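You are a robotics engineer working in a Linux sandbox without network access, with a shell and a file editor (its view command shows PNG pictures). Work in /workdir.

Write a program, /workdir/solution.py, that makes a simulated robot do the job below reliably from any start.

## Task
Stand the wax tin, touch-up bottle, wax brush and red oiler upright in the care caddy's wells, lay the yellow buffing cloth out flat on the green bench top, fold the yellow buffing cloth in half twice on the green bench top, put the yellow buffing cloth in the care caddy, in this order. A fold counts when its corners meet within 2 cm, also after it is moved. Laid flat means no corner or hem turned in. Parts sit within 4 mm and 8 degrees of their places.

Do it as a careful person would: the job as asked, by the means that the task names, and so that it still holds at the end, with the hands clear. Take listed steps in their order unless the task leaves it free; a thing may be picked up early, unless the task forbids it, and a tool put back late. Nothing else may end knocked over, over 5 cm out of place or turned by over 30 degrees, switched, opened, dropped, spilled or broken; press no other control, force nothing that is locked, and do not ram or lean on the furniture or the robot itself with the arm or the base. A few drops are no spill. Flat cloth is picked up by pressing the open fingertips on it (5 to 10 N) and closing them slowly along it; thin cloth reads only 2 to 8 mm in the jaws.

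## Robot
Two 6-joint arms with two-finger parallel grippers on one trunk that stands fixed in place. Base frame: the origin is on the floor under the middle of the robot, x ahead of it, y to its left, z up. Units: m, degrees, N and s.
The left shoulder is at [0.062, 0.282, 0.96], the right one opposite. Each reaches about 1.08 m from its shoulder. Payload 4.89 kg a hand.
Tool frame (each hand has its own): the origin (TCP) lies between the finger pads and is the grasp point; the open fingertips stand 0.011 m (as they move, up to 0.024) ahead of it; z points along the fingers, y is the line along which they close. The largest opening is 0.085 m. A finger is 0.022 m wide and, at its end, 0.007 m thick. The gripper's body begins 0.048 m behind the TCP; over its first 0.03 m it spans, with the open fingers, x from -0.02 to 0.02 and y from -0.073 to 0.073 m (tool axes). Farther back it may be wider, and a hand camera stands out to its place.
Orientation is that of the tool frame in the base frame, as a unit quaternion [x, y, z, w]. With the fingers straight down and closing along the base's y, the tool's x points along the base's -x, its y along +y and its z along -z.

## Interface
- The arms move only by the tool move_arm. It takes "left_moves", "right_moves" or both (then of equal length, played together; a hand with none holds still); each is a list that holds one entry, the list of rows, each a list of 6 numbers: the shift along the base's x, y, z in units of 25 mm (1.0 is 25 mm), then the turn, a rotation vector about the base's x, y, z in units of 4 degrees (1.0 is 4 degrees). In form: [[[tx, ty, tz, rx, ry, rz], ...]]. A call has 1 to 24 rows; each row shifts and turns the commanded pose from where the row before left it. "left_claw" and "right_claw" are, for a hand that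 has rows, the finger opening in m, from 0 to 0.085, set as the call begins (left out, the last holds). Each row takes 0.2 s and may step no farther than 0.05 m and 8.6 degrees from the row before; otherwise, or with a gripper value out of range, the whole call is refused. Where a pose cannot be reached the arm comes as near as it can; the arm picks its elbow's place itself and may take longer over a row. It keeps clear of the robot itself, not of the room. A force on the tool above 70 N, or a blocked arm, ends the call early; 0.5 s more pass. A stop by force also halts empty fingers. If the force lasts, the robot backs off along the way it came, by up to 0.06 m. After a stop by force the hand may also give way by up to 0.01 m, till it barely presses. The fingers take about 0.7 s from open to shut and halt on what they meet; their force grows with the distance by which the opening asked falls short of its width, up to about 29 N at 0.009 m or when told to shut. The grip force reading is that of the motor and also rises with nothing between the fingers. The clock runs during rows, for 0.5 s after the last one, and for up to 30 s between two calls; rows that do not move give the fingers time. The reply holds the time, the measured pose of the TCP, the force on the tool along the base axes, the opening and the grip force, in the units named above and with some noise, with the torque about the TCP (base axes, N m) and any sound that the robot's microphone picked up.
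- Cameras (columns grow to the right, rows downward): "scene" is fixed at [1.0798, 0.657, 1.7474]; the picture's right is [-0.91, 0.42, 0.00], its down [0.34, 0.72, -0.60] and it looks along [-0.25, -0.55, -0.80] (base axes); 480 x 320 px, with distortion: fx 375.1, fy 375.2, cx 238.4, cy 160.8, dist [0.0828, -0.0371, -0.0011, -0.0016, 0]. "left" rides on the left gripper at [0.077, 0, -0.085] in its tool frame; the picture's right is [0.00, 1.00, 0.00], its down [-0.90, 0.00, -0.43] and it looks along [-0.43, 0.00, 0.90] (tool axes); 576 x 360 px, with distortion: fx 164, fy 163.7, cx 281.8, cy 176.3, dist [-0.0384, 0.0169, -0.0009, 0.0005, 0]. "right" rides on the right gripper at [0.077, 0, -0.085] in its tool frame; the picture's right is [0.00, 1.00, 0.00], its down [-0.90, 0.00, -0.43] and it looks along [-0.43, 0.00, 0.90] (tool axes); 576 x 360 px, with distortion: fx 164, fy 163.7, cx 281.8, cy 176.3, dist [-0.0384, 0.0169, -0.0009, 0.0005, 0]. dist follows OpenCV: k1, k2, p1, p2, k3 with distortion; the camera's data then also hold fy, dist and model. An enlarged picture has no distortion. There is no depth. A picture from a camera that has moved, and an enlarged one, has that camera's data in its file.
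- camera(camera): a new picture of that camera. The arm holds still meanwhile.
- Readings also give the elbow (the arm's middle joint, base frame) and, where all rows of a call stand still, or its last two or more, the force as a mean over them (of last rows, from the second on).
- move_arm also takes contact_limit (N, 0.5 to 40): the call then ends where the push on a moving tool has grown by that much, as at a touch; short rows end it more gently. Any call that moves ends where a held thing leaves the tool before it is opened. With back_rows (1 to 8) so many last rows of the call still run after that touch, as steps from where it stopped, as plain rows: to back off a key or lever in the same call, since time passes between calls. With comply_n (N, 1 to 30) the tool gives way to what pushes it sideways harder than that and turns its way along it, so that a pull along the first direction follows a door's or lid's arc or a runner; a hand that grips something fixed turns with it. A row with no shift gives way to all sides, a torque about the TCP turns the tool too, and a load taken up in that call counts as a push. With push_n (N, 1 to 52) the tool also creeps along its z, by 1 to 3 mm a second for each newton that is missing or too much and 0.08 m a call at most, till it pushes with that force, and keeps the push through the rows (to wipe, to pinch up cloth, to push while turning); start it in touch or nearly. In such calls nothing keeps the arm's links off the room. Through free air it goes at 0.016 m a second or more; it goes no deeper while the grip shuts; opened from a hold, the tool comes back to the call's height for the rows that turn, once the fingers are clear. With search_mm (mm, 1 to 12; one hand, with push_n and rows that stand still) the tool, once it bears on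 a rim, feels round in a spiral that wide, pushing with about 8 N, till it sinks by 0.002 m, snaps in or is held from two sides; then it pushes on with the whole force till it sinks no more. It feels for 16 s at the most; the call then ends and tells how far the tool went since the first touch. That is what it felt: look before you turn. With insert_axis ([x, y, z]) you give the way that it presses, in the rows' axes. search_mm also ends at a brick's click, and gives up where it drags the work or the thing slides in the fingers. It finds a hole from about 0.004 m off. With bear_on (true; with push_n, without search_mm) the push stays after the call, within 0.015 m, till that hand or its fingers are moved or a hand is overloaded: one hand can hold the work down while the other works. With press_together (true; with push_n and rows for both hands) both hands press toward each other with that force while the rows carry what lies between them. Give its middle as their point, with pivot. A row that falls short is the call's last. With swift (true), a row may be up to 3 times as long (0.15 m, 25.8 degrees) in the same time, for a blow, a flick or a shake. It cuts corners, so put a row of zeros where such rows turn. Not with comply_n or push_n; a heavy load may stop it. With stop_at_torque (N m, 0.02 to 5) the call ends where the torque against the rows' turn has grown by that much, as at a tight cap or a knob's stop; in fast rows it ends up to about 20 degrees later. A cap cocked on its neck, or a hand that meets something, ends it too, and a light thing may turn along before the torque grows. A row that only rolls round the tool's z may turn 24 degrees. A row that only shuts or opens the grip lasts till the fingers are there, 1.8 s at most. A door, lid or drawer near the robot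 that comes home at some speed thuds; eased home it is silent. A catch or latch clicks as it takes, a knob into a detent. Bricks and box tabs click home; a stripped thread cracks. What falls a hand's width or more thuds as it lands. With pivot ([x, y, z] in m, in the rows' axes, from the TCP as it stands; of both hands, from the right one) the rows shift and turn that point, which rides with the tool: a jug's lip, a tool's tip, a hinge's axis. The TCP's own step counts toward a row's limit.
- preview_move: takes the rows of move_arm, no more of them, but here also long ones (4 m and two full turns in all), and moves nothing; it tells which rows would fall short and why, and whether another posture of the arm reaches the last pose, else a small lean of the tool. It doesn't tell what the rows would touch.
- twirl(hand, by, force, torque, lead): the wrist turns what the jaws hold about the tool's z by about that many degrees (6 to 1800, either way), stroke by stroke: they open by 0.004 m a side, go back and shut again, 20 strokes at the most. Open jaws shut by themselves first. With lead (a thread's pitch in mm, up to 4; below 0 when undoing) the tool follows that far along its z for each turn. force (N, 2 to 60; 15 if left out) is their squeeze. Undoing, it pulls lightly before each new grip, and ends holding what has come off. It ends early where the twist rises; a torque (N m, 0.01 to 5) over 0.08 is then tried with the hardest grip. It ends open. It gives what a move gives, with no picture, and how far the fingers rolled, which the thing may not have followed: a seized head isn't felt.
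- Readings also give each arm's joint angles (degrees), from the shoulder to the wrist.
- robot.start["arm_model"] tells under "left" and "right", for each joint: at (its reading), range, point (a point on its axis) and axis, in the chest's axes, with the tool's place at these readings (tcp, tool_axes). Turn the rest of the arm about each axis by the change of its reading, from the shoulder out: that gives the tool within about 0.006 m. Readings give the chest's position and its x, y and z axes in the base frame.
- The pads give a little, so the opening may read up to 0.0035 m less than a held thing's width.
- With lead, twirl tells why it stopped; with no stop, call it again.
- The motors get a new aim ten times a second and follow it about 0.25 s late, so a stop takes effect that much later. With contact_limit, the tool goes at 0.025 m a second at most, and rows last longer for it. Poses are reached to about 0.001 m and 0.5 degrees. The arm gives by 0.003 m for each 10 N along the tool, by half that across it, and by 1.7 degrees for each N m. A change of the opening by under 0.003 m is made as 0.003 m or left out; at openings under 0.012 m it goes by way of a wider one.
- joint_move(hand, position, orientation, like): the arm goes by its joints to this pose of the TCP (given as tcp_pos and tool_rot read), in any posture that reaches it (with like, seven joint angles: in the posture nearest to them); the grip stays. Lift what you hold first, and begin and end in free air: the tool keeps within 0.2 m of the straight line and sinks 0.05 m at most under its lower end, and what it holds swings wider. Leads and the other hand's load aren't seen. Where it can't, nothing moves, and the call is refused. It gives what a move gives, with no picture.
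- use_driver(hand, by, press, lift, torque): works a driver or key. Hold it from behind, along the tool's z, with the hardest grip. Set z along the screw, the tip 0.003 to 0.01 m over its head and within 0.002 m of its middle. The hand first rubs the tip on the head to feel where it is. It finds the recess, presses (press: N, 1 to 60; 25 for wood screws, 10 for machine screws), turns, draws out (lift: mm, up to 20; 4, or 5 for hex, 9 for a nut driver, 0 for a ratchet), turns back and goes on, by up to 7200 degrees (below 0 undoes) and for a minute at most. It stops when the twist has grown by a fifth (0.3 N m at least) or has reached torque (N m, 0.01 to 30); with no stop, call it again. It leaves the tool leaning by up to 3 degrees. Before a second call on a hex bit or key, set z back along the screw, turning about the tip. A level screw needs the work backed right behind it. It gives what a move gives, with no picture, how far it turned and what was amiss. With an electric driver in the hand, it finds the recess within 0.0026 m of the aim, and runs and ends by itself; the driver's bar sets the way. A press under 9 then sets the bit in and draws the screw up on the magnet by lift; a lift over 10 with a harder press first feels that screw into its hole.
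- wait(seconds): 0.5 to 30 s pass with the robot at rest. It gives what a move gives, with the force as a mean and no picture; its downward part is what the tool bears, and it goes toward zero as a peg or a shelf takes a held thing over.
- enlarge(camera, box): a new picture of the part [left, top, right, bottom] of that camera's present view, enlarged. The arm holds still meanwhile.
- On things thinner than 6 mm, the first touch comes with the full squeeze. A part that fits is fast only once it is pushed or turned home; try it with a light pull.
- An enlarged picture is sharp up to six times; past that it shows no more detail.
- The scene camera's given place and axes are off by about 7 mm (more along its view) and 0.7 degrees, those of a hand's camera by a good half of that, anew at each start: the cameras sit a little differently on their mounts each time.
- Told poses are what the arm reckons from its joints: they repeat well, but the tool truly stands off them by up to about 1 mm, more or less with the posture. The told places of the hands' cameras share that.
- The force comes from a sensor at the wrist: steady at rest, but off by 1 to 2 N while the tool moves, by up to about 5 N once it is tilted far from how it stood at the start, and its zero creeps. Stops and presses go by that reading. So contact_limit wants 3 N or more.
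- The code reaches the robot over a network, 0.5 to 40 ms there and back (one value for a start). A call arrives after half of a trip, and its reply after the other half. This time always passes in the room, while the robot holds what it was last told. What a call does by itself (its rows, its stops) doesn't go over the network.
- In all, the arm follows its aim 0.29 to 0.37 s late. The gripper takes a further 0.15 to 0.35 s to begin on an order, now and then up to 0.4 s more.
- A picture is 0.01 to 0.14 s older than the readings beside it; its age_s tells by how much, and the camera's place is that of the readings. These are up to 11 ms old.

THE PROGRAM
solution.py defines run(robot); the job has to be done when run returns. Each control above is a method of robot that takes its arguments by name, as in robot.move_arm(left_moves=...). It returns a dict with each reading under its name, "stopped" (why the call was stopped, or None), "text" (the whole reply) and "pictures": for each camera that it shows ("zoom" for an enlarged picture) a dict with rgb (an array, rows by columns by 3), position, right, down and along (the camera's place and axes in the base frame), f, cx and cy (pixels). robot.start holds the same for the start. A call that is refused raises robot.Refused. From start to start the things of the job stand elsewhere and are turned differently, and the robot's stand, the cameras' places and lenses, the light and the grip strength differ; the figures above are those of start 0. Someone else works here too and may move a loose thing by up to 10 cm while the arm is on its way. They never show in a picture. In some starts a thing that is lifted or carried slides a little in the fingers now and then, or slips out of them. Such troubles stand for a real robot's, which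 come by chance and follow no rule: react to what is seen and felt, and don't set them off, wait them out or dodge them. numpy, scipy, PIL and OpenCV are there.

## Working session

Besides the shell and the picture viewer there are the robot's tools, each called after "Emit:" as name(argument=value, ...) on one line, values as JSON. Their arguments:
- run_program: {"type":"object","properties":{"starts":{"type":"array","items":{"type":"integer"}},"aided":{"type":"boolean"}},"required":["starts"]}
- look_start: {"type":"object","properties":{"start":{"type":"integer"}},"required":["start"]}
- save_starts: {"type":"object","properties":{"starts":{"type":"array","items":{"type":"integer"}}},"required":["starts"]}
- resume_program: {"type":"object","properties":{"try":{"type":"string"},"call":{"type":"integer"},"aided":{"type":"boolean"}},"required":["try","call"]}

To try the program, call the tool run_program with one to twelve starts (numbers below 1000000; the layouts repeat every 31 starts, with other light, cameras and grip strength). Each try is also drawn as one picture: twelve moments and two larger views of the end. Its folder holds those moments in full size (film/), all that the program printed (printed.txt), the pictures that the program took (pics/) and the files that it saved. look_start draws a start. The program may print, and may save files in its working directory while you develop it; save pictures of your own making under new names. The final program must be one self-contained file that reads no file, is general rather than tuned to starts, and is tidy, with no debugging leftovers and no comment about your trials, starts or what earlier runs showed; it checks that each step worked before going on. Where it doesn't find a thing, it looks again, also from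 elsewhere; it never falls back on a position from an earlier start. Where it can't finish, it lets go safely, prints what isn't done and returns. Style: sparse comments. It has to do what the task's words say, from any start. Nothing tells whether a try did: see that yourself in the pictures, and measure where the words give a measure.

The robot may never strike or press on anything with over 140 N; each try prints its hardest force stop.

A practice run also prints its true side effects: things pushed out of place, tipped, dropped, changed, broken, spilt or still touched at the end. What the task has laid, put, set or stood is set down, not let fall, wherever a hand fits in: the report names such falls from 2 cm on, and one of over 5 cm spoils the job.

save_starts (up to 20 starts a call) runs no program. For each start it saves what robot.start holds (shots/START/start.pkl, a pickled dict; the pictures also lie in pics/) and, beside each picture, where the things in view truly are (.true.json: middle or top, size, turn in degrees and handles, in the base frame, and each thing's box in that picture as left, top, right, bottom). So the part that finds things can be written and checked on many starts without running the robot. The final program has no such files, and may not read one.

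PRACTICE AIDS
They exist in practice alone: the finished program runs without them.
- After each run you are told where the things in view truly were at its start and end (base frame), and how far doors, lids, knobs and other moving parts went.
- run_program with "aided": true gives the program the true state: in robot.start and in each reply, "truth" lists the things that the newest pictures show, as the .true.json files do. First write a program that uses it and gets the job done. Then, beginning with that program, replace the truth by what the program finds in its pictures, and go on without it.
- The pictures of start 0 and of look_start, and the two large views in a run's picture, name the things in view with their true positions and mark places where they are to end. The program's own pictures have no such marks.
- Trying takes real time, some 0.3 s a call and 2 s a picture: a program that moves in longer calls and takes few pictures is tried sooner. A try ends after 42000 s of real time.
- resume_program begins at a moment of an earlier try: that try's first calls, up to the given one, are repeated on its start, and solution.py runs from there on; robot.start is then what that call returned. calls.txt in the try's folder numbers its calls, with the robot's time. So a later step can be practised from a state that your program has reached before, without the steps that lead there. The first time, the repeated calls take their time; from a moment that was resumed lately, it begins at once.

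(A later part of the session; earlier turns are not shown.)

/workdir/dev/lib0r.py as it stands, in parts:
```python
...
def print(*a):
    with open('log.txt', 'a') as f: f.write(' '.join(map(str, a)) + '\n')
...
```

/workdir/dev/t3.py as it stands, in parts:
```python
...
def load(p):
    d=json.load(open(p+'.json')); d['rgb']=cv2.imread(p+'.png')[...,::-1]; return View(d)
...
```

View /workdir/dev/m.png

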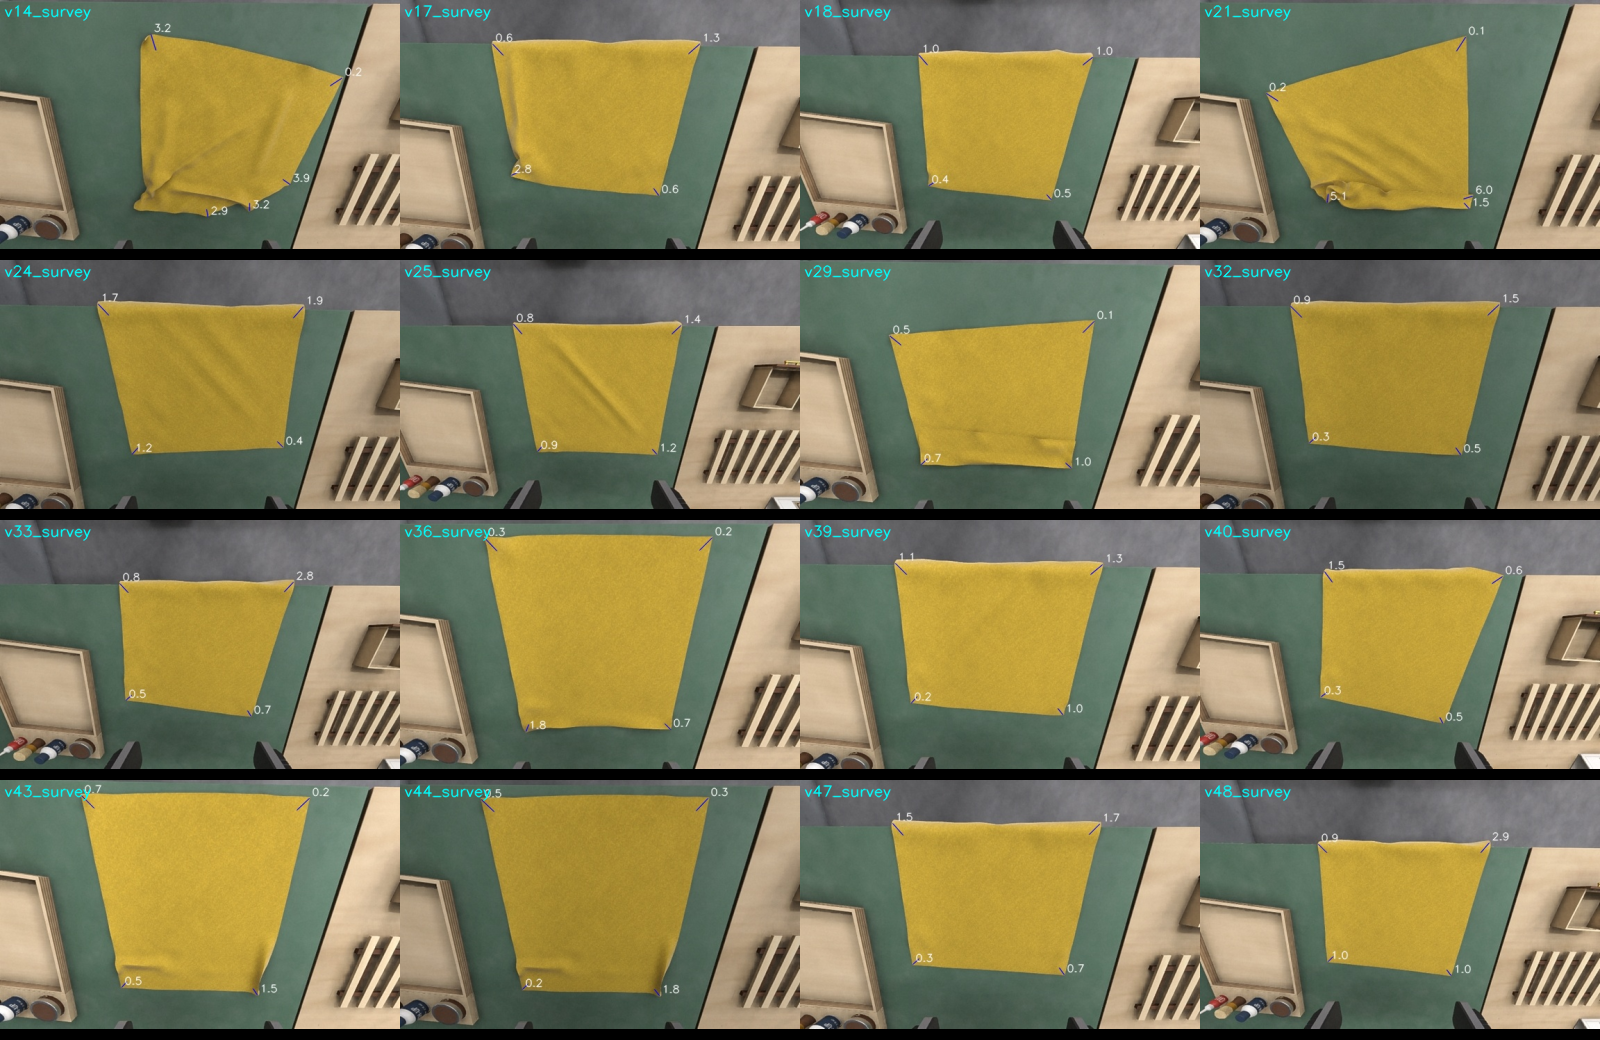

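```bash
cd /workdir && sed -n '288,299p' runs/030_start122/calls.txt | cut -c1-330; echo; grep -n "lay toward" -A4 runs/030_start117/log.txt | grep cloth | cut -c1-120 | head -12;  grep -n "lay toward" -A4 runs/030_start108/log.txt | grep cloth | cut -c1-120 | head -9
```

```text
288 487.8 s enlarge
289 493.1 s move_arm
290 494.4 s move_arm
291 495.8 s move_arm
292 498.9 s move_arm
293 499.9 s move_arm
294 500.9 s move_arm
295 505.1 s move_arm
296 506.1 s move_arm
297 507.9 s move_arm
298 508.0 s enlarge
299 508.0 s camera

93-   cloth [[541, 47, 5], [538, 326, -10], [823, 387, 1], [850, 57, 9]] 0.84 top 20 t=413/1296
94-   cloth [[601, 42, -72], [601, 340, -94], [818, 387, 1], [845, 57, 9]] 0.74 top 16 t=424/1314
95-   cloth [[581, 107, -10], [627, 397, 1], [950, 388, 1], [903, 61, 11]] 0.94 top 17 t=446/1348
118-   cloth [[553, 34, 4], [535, 343, -5], [854, 375, 1], [853, 42, 10]] 0.91 top 21 t=530/1672
119-   cloth [[602, 35, -74], [599, 359, -73], [846, 375, 1], [846, 43, 10]] 0.8 top 10 t=541/1686
120-   cloth [[581, 95, -15], [629, 400, -18], [958, 372, 1], [899, 47, 11]] 0.98 top 11 t=560/1709
147-   cloth [[552, 25, 5], [547, 359, 7], [855, 364, 1], [850, 34, 12]] 0.93 top 23 t=680/1996
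148-   cloth [[599, 27, -79], [596, 360, -83], [847, 364, 1], [843, 34, 12]] 0.79 top 12 t=692/2008
149-   cloth [[589, 59, 0], [621, 390, 1], [955, 362, 1], [920, 31, 9]] 1.0 top 9 t=712/2028
98-   cloth [[553, -49, 10], [801, -35, 1], [850, 262, 5], [539, 265, 6]] 0.87 top 23 t=455/1666
99-   cloth [[591, -57, -85], [801, -36, 1], [845, 263, 5], [602, 267, -81]] 0.74 top 20 t=466/1680
100-   cloth [[586, -30, 0], [906, -45, 1], [957, 262, 2], [627, 300, 1]] 1.0 top 9 t=484/1714
127-   cloth [[836, -82, 1], [545, -56, -4], [542, 269, 5], [857, 253, 16]] 0.91 top 19 t=587/1946
128-   cloth [[833, -82, 1], [574, -47, -85], [591, 277, -65], [855, 252, 15]] 0.79 top 15 t=598/1956
129-   cloth [[939, -82, 1], [607, -59, 12], [618, 272, 1], [955, 252, 6]] 1.0 top 12 t=618/1979
174-   cloth [[836, -49, 5], [535, -31, -5], [555, 252, 36], [805, 266, 14]] 0.81 top 36 t=797/2525
175-   cloth [[830, -51, 5], [577, -24, -84], [593, 242, -99], [805, 265, 14]] 0.7 top 16 t=809/2540
176-   cloth [[941, -53, 5], [611, -29, 11], [616, 265, 1], [935, 267, 12]] 0.97 top 17 t=828/2574
```

```bash
cd /workdir && for s in 101 103 108 116 117 120; do echo == $s; grep -B1 -A9 "STEP first_fold" runs/030_start$s/log.txt | grep -v "^STEP\|^--" | sed 's/ t=.*//' | cut -c1-150; done
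```

```text
== 101
   cloth [[626, 281, 5], [605, -47, 13], [935, -81, 1], [959, 255, 8]] 1.0 top 13
   shape [334. 336. 338. 338.] blunt 4 skew 2 area 1.005
   fold {'left': ([0.79, 0.25], 85, 0), 'right': ([0.77, -0.05], 85, 0)}
   pinch left 0.0027 lean 0 right 0.0027 lean 0
   cloth [[523, 247, 35], [519, -84, 42], [537, -92, 35], [538, 246, 39]] 0.07 top 204
   cloth [[637, 247, 8], [639, -79, 14], [635, -86, 1], [638, 248, 1]] 0.52 top 14
   shape [338. 170. 334. 167.] blunt 5 skew 1 area 0.500
   cloth [[598, -6, 4], [928, -23, 14], [936, -28, 1], [598, -5, 1]] 0.52 top 14
== 103
   cloth [[624, 273, 1], [596, -62, 6], [930, -93, 3], [954, 235, 12]] 1.0 top 12
   shape [334. 335. 336. 336.] blunt 3 skew 5 area 0.996
   fold {'left': ([0.79, 0.24], 86, 0), 'right': ([0.77, -0.06], 86, 0)}
   pinch left 0.0028 lean 0 right 0.0028 lean 0
   cloth [[523, 252, 34], [516, -82, 38], [526, -89, 36], [538, 244, 42]] 0.08 top 204
   cloth [[639, 251, 2], [641, -84, 8], [643, -90, 1], [640, 248, 1]] 0.51 top 8
   shape [338. 168. 340. 169.] blunt 4 skew 0 area 0.506
   cloth [[597, -19, 2], [931, -27, 9], [937, -27, 1], [600, -18, 1]] 0.52 top 9
== 108
   cloth [[939, -82, 1], [607, -59, 12], [618, 272, 1], [955, 252, 6]] 1.0 top 12
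   shape [334. 337. 337. 337.] blunt 3 skew 4 area 1.004
   fold {'left': ([0.79, 0.25], -93, 0), 'right': ([0.77, -0.06], 87, 0)}
   pinch left 0.0027 lean 0 right 0.0027 lean 0
   cloth [[532, -85, 33], [513, -72, 43], [525, 261, 55], [538, 244, 42]] 0.09 top 202
   cloth [[638, -79, 1], [646, -64, 14], [666, 260, 1], [675, 220, 1]] 0.49 top 19
   shape [339. 178. 339. 145.] blunt 11 skew 4 area 0.476
TROUBLE the cloth does not lie as it should
   cloth [[638, -79, 1], [646, -64, 14], [666, 260, 1], [675, 220, 1]] 0.49 top 19
   cloth [[944, -82, 3], [610, -60, 11], [622, 270, 1], [951, 250, 16]] 1.0 top 16
   shape [340. 337. 335. 337.] blunt 3 skew 1 area 1.008
   fold {'left': ([0.79, 0.25], -93, 0), 'right': ([0.78, -0.06], 87, 0)}
   pinch left 0.0027 lean 0 right 0.0024 lean 0
   cloth [[550, -88, 36], [529, -82, 37], [533, 251, 34], [549, 246, 43]] 0.07 top 202
   cloth [[636, -86, 1], [637, -78, 12], [638, 250, 2], [640, 248, 1]] 0.5 top 12
   shape [340. 168. 336. 168.] blunt 4 skew 1 area 0.502
   cloth [[937, -25, 1], [930, -23, 13], [602, -23, 2], [603, -21, 1]] 0.51 top 13
== 116
   cloth [[632, 282, 4], [604, -46, 20], [932, -85, 2], [966, 248, 1]] 1.0 top 20
   shape [337. 338. 334. 336.] blunt 3 skew 6 area 1.001
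   fold {'left': ([0.79, 0.25], 84, 0), 'right': ([0.76, -0.05], 84, 0)}
   pinch left 0.0064 lean 0 right 0.0048 lean 0
   cloth [[515, 249, 35], [510, -81, 41], [532, -89, 36], [518, 245, 36]] 0.09 top 202
   cloth [[640, 249, 6], [644, -81, 21], [642, -90, 1], [640, 247, 4]] 0.5 top 21
   shape [342. 169. 336. 169.] blunt 4 skew 0 area 0.507
   cloth [[601, -16, 6], [929, -15, 20], [937, -16, 1], [603, -16, 4]] 0.53 top 20
== 117
   cloth [[589, 59, 0], [621, 390, 1], [955, 362, 1], [920, 31, 9]] 1.0 top 9
   shape [336. 331. 332. 334.] blunt 4 skew 8 area 0.983
   fold {'left': ([0.79, 0.36], 84, 0), 'right': ([0.76, 0.06], 84, 0)}
   pinch left 0.0032 lean 0 right 0.0040 lean 0
   cloth [[527, 18, 36], [521, 354, 34], [523, 359, 37], [537, 28, 35]] 0.09 top 202
   cloth [[632, 22, 2], [636, 354, 1], [642, 359, 1], [634, 24, 1]] 0.53 top 8
   shape [169. 338. 168. 335.] blunt 6 skew 1 area 0.502
   cloth [[932, 21, 3], [598, 31, 1], [593, 37, 1], [928, 22, 1]] 0.52 top 8
== 120
   cloth [[631, 284, 1], [958, 239, 12], [931, -88, 1], [596, -47, 1]] 1.0 top 12
   shape [335. 336. 334. 334.] blunt 5 skew 6 area 0.992
   fold {'left': ([0.79, 0.25], 84, 0), 'right': ([0.76, -0.05], 84, 0)}
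   pinch left 0.0029 lean 0 right 0.0026 lean 0
   cloth [[526, 253, 37], [536, 243, 41], [535, -88, 33], [531, -81, 34]] 0.09 top 203
   cloth [[643, 253, 2], [644, 249, 1], [635, -84, 1], [633, -76, 2]] 0.52 top 7
   shape [338. 169. 336. 168.] blunt 4 skew 1 area 0.502
   cloth [[602, -19, 2], [606, -19, 1], [938, -24, 1], [931, -26, 3]] 0.51 top 7
```

```bash
cd /workdir && cat runs/031*/log.txt | cut -c1-170 | head -24; for s in 107 117 123; do echo == $s; sed -n '1,/ITEMS DONE/p' runs/030_start$s/log.txt | grep -v "mount\|^   item" | cut -c1-130 | head -48; done
```

```text
mount left [-0.7 -0.3  0.2  0.   0.   1.3] 0.22
ITEMS DONE [0.795     0.1226008 0.74     ] [-0.2  -0.21  4.46] [-0.21 -0.2   4.78]
row 0 [0.716 0.229 0.808] w 0.0217 F 27 [  1.   0. -11.] [0.755, 0.839] 0 [0.89, -0.252, 0.753]
row 5 [0.758 0.13  0.808] w 0.0217 F 27 [  1.   0. -11.] [0.755, 0.839] 0 [0.89, -0.252, 0.753]
row 10 [0.802 0.03  0.808] w 0.0217 F 27 [  0.   0. -11.] [0.755, 0.839] 0 [0.89, -0.252, 0.753]
row 15 [ 0.844 -0.07   0.818] w 0.0192 F 26 [  6.   8. -29.] [0.746, 0.833] 9 [0.89, -0.252, 0.753]
row 20 [ 0.878 -0.149  0.833] w 0.0136 F 27 [  8.  12. -34.] [0.755, 0.844] 17 [0.89, -0.252, 0.753]
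row 0 [ 0.92  -0.249  0.833] w 0.0140 F 26 [ 11.  18. -31.] [0.762, 0.843] 43 [0.89, -0.252, 0.753]
row 5 [ 0.957 -0.329  0.833] w 0.0140 F 26 [ 10.  18. -30.] [0.762, 0.843] 44 [0.89, -0.252, 0.753]
row 10 [ 0.97  -0.334  0.833] w 0.0140 F 27 [ 10.  19. -30.] [0.762, 0.843] 44 [0.901, -0.259, 0.753]
row 15 [ 0.984 -0.339  0.834] w 0.0140 F 26 [ 11.  18. -30.] [0.763, 0.844] 44 [0.914, -0.266, 0.753]
row 20 [ 0.997 -0.343  0.833] w 0.0140 F 27 [ 10.  19. -30.] [0.763, 0.843] 44 [0.924, -0.27, 0.753]
row 0 [ 1.    -0.344  0.834] w 0.0140 F 27 [ 10.  18. -31.] [0.763, 0.844] 44 [0.926, -0.27, 0.753]
CRASH Traceback (most recent call last):
  File "solution.py", line 1681, in run
    try: _run(robot)
         ~~~~^^^^^^^
  File "solution.py", line 1677, in run
    bring(rig,name,plan,well(W,name))
    ~~~~~^^^^^^^^^^^^^^^^^^^^^^^^^^^^
  File "solution.py", line 880, in bring
    raise Trouble(f'the {name} slipped out')
<run_path>.Trouble: the red oiler slipped out

== 107
   caddy [  0.8292  -0.354  240.92  ] 0.58
ITEM wax tin 10 [ 0.     0.025  2.993 -3.582]
   look wax tin [ 2.8 -0.5  0. ] 0.76 true [ 1.2 -0.   0. ]
   look wax tin [0.  0.8 0. ] 0.69 true [ 1.2 -0.8  0. ]
   caddy [ 2.3  0.  -0.2] 0.37
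   down wax tin [ 0.4 -0.2 -3.7] yaw -4
   caddy [-1.2 -0.6  0.3] 0.47
   look wax tin [ 1.5 -0.3  0. ] 0.77 true [ 0.8 -0.3  0. ]
ITEM touch-up bottle 27 [0.0000e+00 3.0000e-02 1.7626e+01 3.2380e+01]
   look touch-up bottle [ 1.5 -0.3  0. ] 0.71 true [ 1.2 -0.5  0. ]
   look touch-up bottle [1.7 0.3 0. ] 0.57 true [-0.5 -0.8  0. ]
   caddy [ 1.  -0.1 -0.3] 0.34
   down touch-up bottle [0.5 0.6 1.5] yaw 32
   caddy [0.  0.2 0.1] 0.37
   look touch-up bottle [2.2 1.5 0. ] 0.45 true [-2.3 -2.   0. ]
ITEM wax brush 43 [0.0000e+00 2.7000e-02 2.4231e+01 3.9023e+01]
   look wax brush [ 1.8 -0.3  0. ] 0.69 true [ 0.2 -0.8  0. ]
   look wax brush [0.2 0.  0. ] 0.68 true [-0.  -0.8  0. ]
   caddy [-0.1 -0.6  0. ] 0.27
   down wax brush [ 0.4  0.5 -0.3] yaw 39
   caddy [-0.2  0.   0.1] 0.36
   look wax brush [-1.   0.5  0. ] 0.62 true [ 0.7 -0.6  0. ]
ITEM red oiler 59 [ 2.20000e+01  2.70000e-02  3.55090e+01 -1.04072e+02]
   look red oiler [ 2.2 -0.2  0. ] 0.73 true [ 0.7 -0.3  0. ]
   look red oiler [1.8 1.  0. ] 0.58 true [-1.  -1.3  0. ]
   ! 67 move_arm stopped in row 24 (right hand): the held thing left the tool; the commanded pose is now the measured one
TROUBLE stopped in row 24 (right hand): the held thing left the tool; the commanded pose is now the measured one
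   caddy [  0.8288  -0.3544 240.84  ] 0.53
ITEM red oiler 78 [-8.0000e+00  2.7000e-02  2.9407e+01  5.5926e+01]
   look red oiler [ 1.5 -0.5  0. ] 0.67 true [ 0.5 -1.3  0. ]
   look red oiler [ 0.  -0.5  0. ] 0.7 true [ 0.5 -0.8  0. ]
   ! 87 move_arm stopped in row 5 (right hand): the held thing left the tool; the commanded pose is now the measured one
TROUBLE stopped in row 5 (right hand): the held thing left the tool; the commanded pose is now the measured one
   caddy [  0.829  -0.354 240.92 ] 0.53
ITEM red oiler 98 [-8.0000e+00  2.7000e-02  2.9184e+01  5.5964e+01]
   look red oiler [2.  0.5 0. ] 0.66 true [-0.3 -1.   0. ]
   look red oiler [-0.5 -0.8  0. ] 0.71 true [ 0.2 -0.3  0. ]
   caddy [ 4.  -1.7 -0.4] 0.15
   down red oiler [ 0.1  0.4 -0.2] yaw 56
   caddy [-1.9  0.8  0.3] 0.25
   look red oiler [ 0.8 -0.7  0. ] 0.73 true [ 0.4 -0.2  0. ]
ITEMS DONE 115 172.5
== 117
   caddy [  0.9087  -0.2018 195.6   ] 0.58
ITEM wax tin 10 [1.5000e+01 2.5000e-02 3.1772e+01 9.9000e+00]
   look wax tin [1.8 0.8 0. ] 0.78 true [-0.  1.  0.]
   look wax tin [1.  1.5 0. ] 0.77 true [-1.  -0.5  0. ]
   caddy [ 2.3 -1.3  0.3] 0.36
   down wax tin [ 0.4  0.1 -0.3] yaw 10
   caddy [-0.2 -0.2 -0.6] 0.47
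   look wax tin [-0.5 -0.2  0. ] 0.78 true [0.6 0.9 0. ]
ITEM touch-up bottle 27 [ 0.     0.03  19.16  -1.385]
   look touch-up bottle [ 0.5 -0.5  0. ] 0.74 true [0.2 1.5 0. ]
   look touch-up bottle [1.2 2.  0. ] 0.59 true [-1.  -0.5  0. ]
   caddy [-0.8  1.7  0.3] 0.33
   down touch-up bottle [-0.3 -0.6 19.6] yaw -1
   ! 41 move_arm the right tool went since the first touch: [0.0031, -0.0046, -0.0066]
   searched [ 2.8 -5.2 13.1]
   caddy [-1.6 -2.9 -2.1] 0.37
   look touch-up bottle [-4.7  1.5  0. ] 0.34 true [24.3  3.2 -3. ]
ITEM wax brush 45 [0.    0.027 9.774 7.508]
   look wax brush [2.  1.5 0. ] 0.66 true [ 0.2 -0.5  0. ]
   look wax brush [ 1.5 -0.5  0. ] 0.72 true [-1.3 -0.   0. ]
   caddy [0.8 1.  0.1] 0.32
   down wax brush [ 0.9  0.4 18.2] yaw 8
   ! 59 move_arm the right tool went since the first touch: [-0.0055, 0.0021, -0.0001]
   searched [-4.8  2.2  0. ]
   caddy [-3.8 -1.1 -1.2] 0.37
   look wax brush [0.2 1.  0. ] 0.7 true [-0.2  1.7  0. ]
ITEM red oiler 63 [ 2.200e+01  2.700e-02  3.449e+01 -3.362e+00]
   look red oiler [ 5.  -0.8  0. ] 0.7 true [-0.8  0.7  0. ]
   look red oiler [0.8 2.5 0. ] 0.64 true [-1.5 -1.8  0. ]
   caddy [ 1.   0.2 -0.2] 0.28
   down red oiler [ 0.2 -0.1 19.9] yaw -3
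   ! 77 move_arm the right tool went since the first touch: [0.0023, 0.0, -0.02] | stopped in row 5 (right hand): it sank and bear
   searched [ 2.8 -0.  -0.4]
   caddy [-1.  -0.7 -0. ] 0.31
   look red oiler [1.8 0.3 0. ] 0.76 true [-0.4  0.6  0. ]
ITEMS DONE 81 151.8
== 123
   caddy [  0.8265  -0.3333 330.6   ] 0.57
ITEM wax tin 10 [0.    0.025 3.921 6.373]
   look wax tin [1.2 0.3 0. ] 0.79 true [0.2 0.2 0. ]
   look wax tin [-0.2  0.5  0. ] 0.7 true [ 0.5 -0.3  0. ]
   caddy [1.9 1.1 0.1] 0.27
   down wax tin [-0.  0.  0.] yaw 6
   caddy [-0.9  0.2  0. ] 0.4
   look wax tin [ 0.8 -0.3  0. ] 0.84 true [ 0.1 -0.2  0. ]
ITEM touch-up bottle 27 [ 0.     0.03   1.497 -6.255]
   look touch-up bottle [0.8 0.3 0. ] 0.78 true [ 0.5 -0.3  0. ]
   look touch-up bottle [0.5 0.  0. ] 0.65 true [-0.  -0.3  0. ]
   caddy [-0.3  0.9  0.1] 0.24
   down touch-up bottle [-0.5 -0.  19.5] yaw -6
   ! 40 move_arm the right tool went since the first touch: [0.0009, 0.0042, -0.0107]
   searched [0.8 4.1 8.6]
   caddy [-5.2  1.5  3.1] 0.27
   look touch-up bottle [19.2  1.  20. ] 0.3 true [ -4.9  -0.5 -16. ]
TROUBLE the touch-up bottle is not where it was
   caddy [ 8.2150e-01 -3.3100e-01  3.3352e+02] 0.52
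ITEM touch-up bottle 54 [ 0.     0.03  -5.865 -5.981]
   look touch-up bottle [ 7.5 -1.   0. ] 0.29 true [ -4.3   0.7 -16. ]
TROUBLE the touch-up bottle is not where it was
   caddy [ 8.2150e-01 -3.3070e-01  3.3364e+02] 0.49
ITEM touch-up bottle 66 [ 0.     0.03  -5.698 -5.953]
   look touch-up bottle [ 6.8 -3.5  0. ] 0.29 true [ -4.5   0.7 -16. ]
TROUBLE the touch-up bottle is not where it was
   caddy [ 8.2150e-01 -3.3120e-01  3.3352e+02] 0.51
ITEM touch-up bottle 78 [ 0.     0.03  -5.79  -5.995]
   look touch-up bottle [ 8.2 -2.   0. ] 0.3 true [ -3.8   0.7 -16. ]
TROUBLE the touch-up bottle is not where it was
   caddy [ 8.2140e-01 -3.3080e-01  3.3352e+02] 0.51
ITEM touch-up bottle 90 [ 0.     0.03  -5.797 -5.967]
   look touch-up bottle [ 7.7 -1.5  0. ] 0.3 true [ -4.8   0.2 -16. ]
TROUBLE the touch-up bottle is not where it was
   caddy [ 8.217e-01 -3.310e-01  3.336e+02] 0.48
ITEM touch-up bottle 102 [ 0.     0.03  -5.728 -5.977]
   look touch-up bottle [ 7.  -2.5  0. ] 0.3 true [ -4.    0.2 -16. ]
TROUBLE the touch-up bottle is not where it was
   caddy [ 8.2150e-01 -3.3140e-01  3.3352e+02] 0.52
ITEM touch-up bottle 114 [ 0.     0.03  -5.876 -6.009]
   look touch-up bottle [9.  0.5 0. ] 0.3 true [ -4.5  -0.5 -16. ]
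TROUBLE the touch-up bottle is not where it was
   caddy [ 8.2170e-01 -3.3060e-01  3.3352e+02] 0.5
ITEM touch-up bottle 126 [ 0.     0.03  -5.662 -5.954]
   look touch-up bottle [ 7. -4.  0.] 0.29 true [ -4.5   0.7 -16. ]
TROUBLE the touch-up bottle is not where it was
   caddy [ 8.2140e-01 -3.3100e-01  3.3352e+02] 0.49
real 234
```

```bash
cd /workdir; for n in "wax tin" "touch-up bottle" "wax brush" "red oiler"; do echo -n "$n: "; for d in runs/030_*; do grep "^   item $n" $d/log.txt | head -2 | awk '{printf "%s ",$NF}'; echo -n "| "; done; echo; done; echo; cat runs/015_*/log.txt runs/030_*/log.txt | grep "^   down" | sed 's/.*\[//; s/\].*//' | awk '{printf "%.0f ",$3}'; echo; grep -A6 "STEP second_fold" -A22 runs/030_start117/log.txt | grep "item\|caddy\|look" | head -8; grep -c . dev/data.py; cat dev/data.py | head -40; python3 - <<E
import pickle
d=pickle.load(open('/workdir/runs/030_start110/d20.pkl','rb')); print(d['kind'],[t for t in d['truth'] if 'oiler' in t['name']])
E
```

```text
wax tin: 0.63 0.6 | 0.48 0.57 | 0.62 0.51 | 0.64 0.63 | 0.58 0.46 | 0.58 0.6 | 0.61 0.74 | 0.51 0.4 | 0.62 0.6 | 0.64 | 0.6 0.68 | 0.61 | 
touch-up bottle: 0.54 0.61 | 0.51 0.43 | 0.54 0.43 | 0.59 0.54 | 0.53 0.37 | 0.56 0.45 | 0.48 0.49 | 0.56 0.25 | 0.64 0.6 | 0.56 | 0.65 0.31 | 0.65 | 
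wax brush: 0.54 0.54 | 0.52 0.47 | 0.6 0.62 | 0.56 0.49 | 0.4 0.57 | 0.57 0.54 | 0.55 0.68 | 0.53 0.57 | 0.63 0.64 | 0.58 | 0.58 0.58 | 0.52 | 
red oiler: 0.55 0.56 | 0.53 0.49 | 0.61 0.65 | 0.55 0.49 | 0.54 0.27 | 0.63 0.73 | 0.58 0.57 | 0.48 0.57 | 0.58 0.63 | 0.55 | 0.66 0.64 | 0.55 | 

-0 0 19 1 3 0 1 0 0 -0 1 0 -0 2 1 -0 0 0 0 -0 19 0 20 -0 -0 -0 1 0 0 -0 -0 -0 -0 0 0 -0 2 0 0 0 -0 1 -0 20 -0 -1 -0 0 -0 -0 0 0 -0 -0 0 -0 0 0 -4 2 -0 -0 0 0 0 0 -0 -0 -0 0 0 0 21 0 -0 -1 -0 -0 20 18 20 0 20 19 -1 0 1 21 1 0 20 1 -0 -1 -1 
   caddy [  0.9027  -0.2068 192.36  ] 0.46
   item red oiler [ 0.8413 -0.3347  0.746 ] 0.57
   item touch-up bottle [ 0.9438 -0.311   0.766 ] 0.25
   item wax tin [ 1.001  -0.2977  0.746 ] 0.4
   item wax brush [ 0.882  -0.3212  0.746 ] 0.57
   caddy [  0.9039  -0.2066 192.4   ] 0.49
   item red oiler [ 0.8418 -0.336   0.746 ] 0.59
   item touch-up bottle [ 0.9475 -0.3092  0.766 ] 0.25
15
import pickle,glob,sys,numpy as np,cv2,os
G={}
def load_src(upto='h'):
    s=''.join(open(f).read() for f in sorted(glob.glob('/workdir/src/[a-%s]_*.py'%upto))); G['note']=lambda *a:0; exec(s,G); return G
def views(run='015',kinds=None):
    for f in sorted(glob.glob(f'/workdir/runs/{run}_*/d*.pkl')):
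        d=pickle.load(open(f,'rb'))
        if kinds and d['kind'] not in kinds: continue
        v=G['View'].__new__(G['View']); v.__dict__.update(d['view']); d['v']=v; d['id']=f.split('start')[1][:-4]; yield d
def tr(d,name,key='centre'): return next((t for t in d['truth'] or [] if name in t['name'] and key in t),None)
def sheet(ims,cols,w,h=None,out='/workdir/dev/m.png'):
    h=h or w; T=[]
    for im in ims:
        k=min(w/im.shape[1],h/im.shape[0]); a=cv2.resize(im,None,fx=k,fy=k,interpolation=cv2.INTER_AREA)[:h,:w]; b=np.zeros((h,w,3),np.uint8); b[:a.shape[0],:a.shape[1]]=a; T.append(b)
    T+=[T[0]*0]*(-len(T)%cols); cv2.imwrite(out,np.vstack([np.hstack(T[i:i+cols]) for i in range(0,len(T),cols)])[...,::-1])
item [{'name': 'red oiler', 'centre': [0.685, 0.309, 0.782], 'size': [0.022, 0.022, 0.084], 'yaw': -77.0, 'tilt': 0, 'foot_top_z': [0.74, 0.824]}]
```

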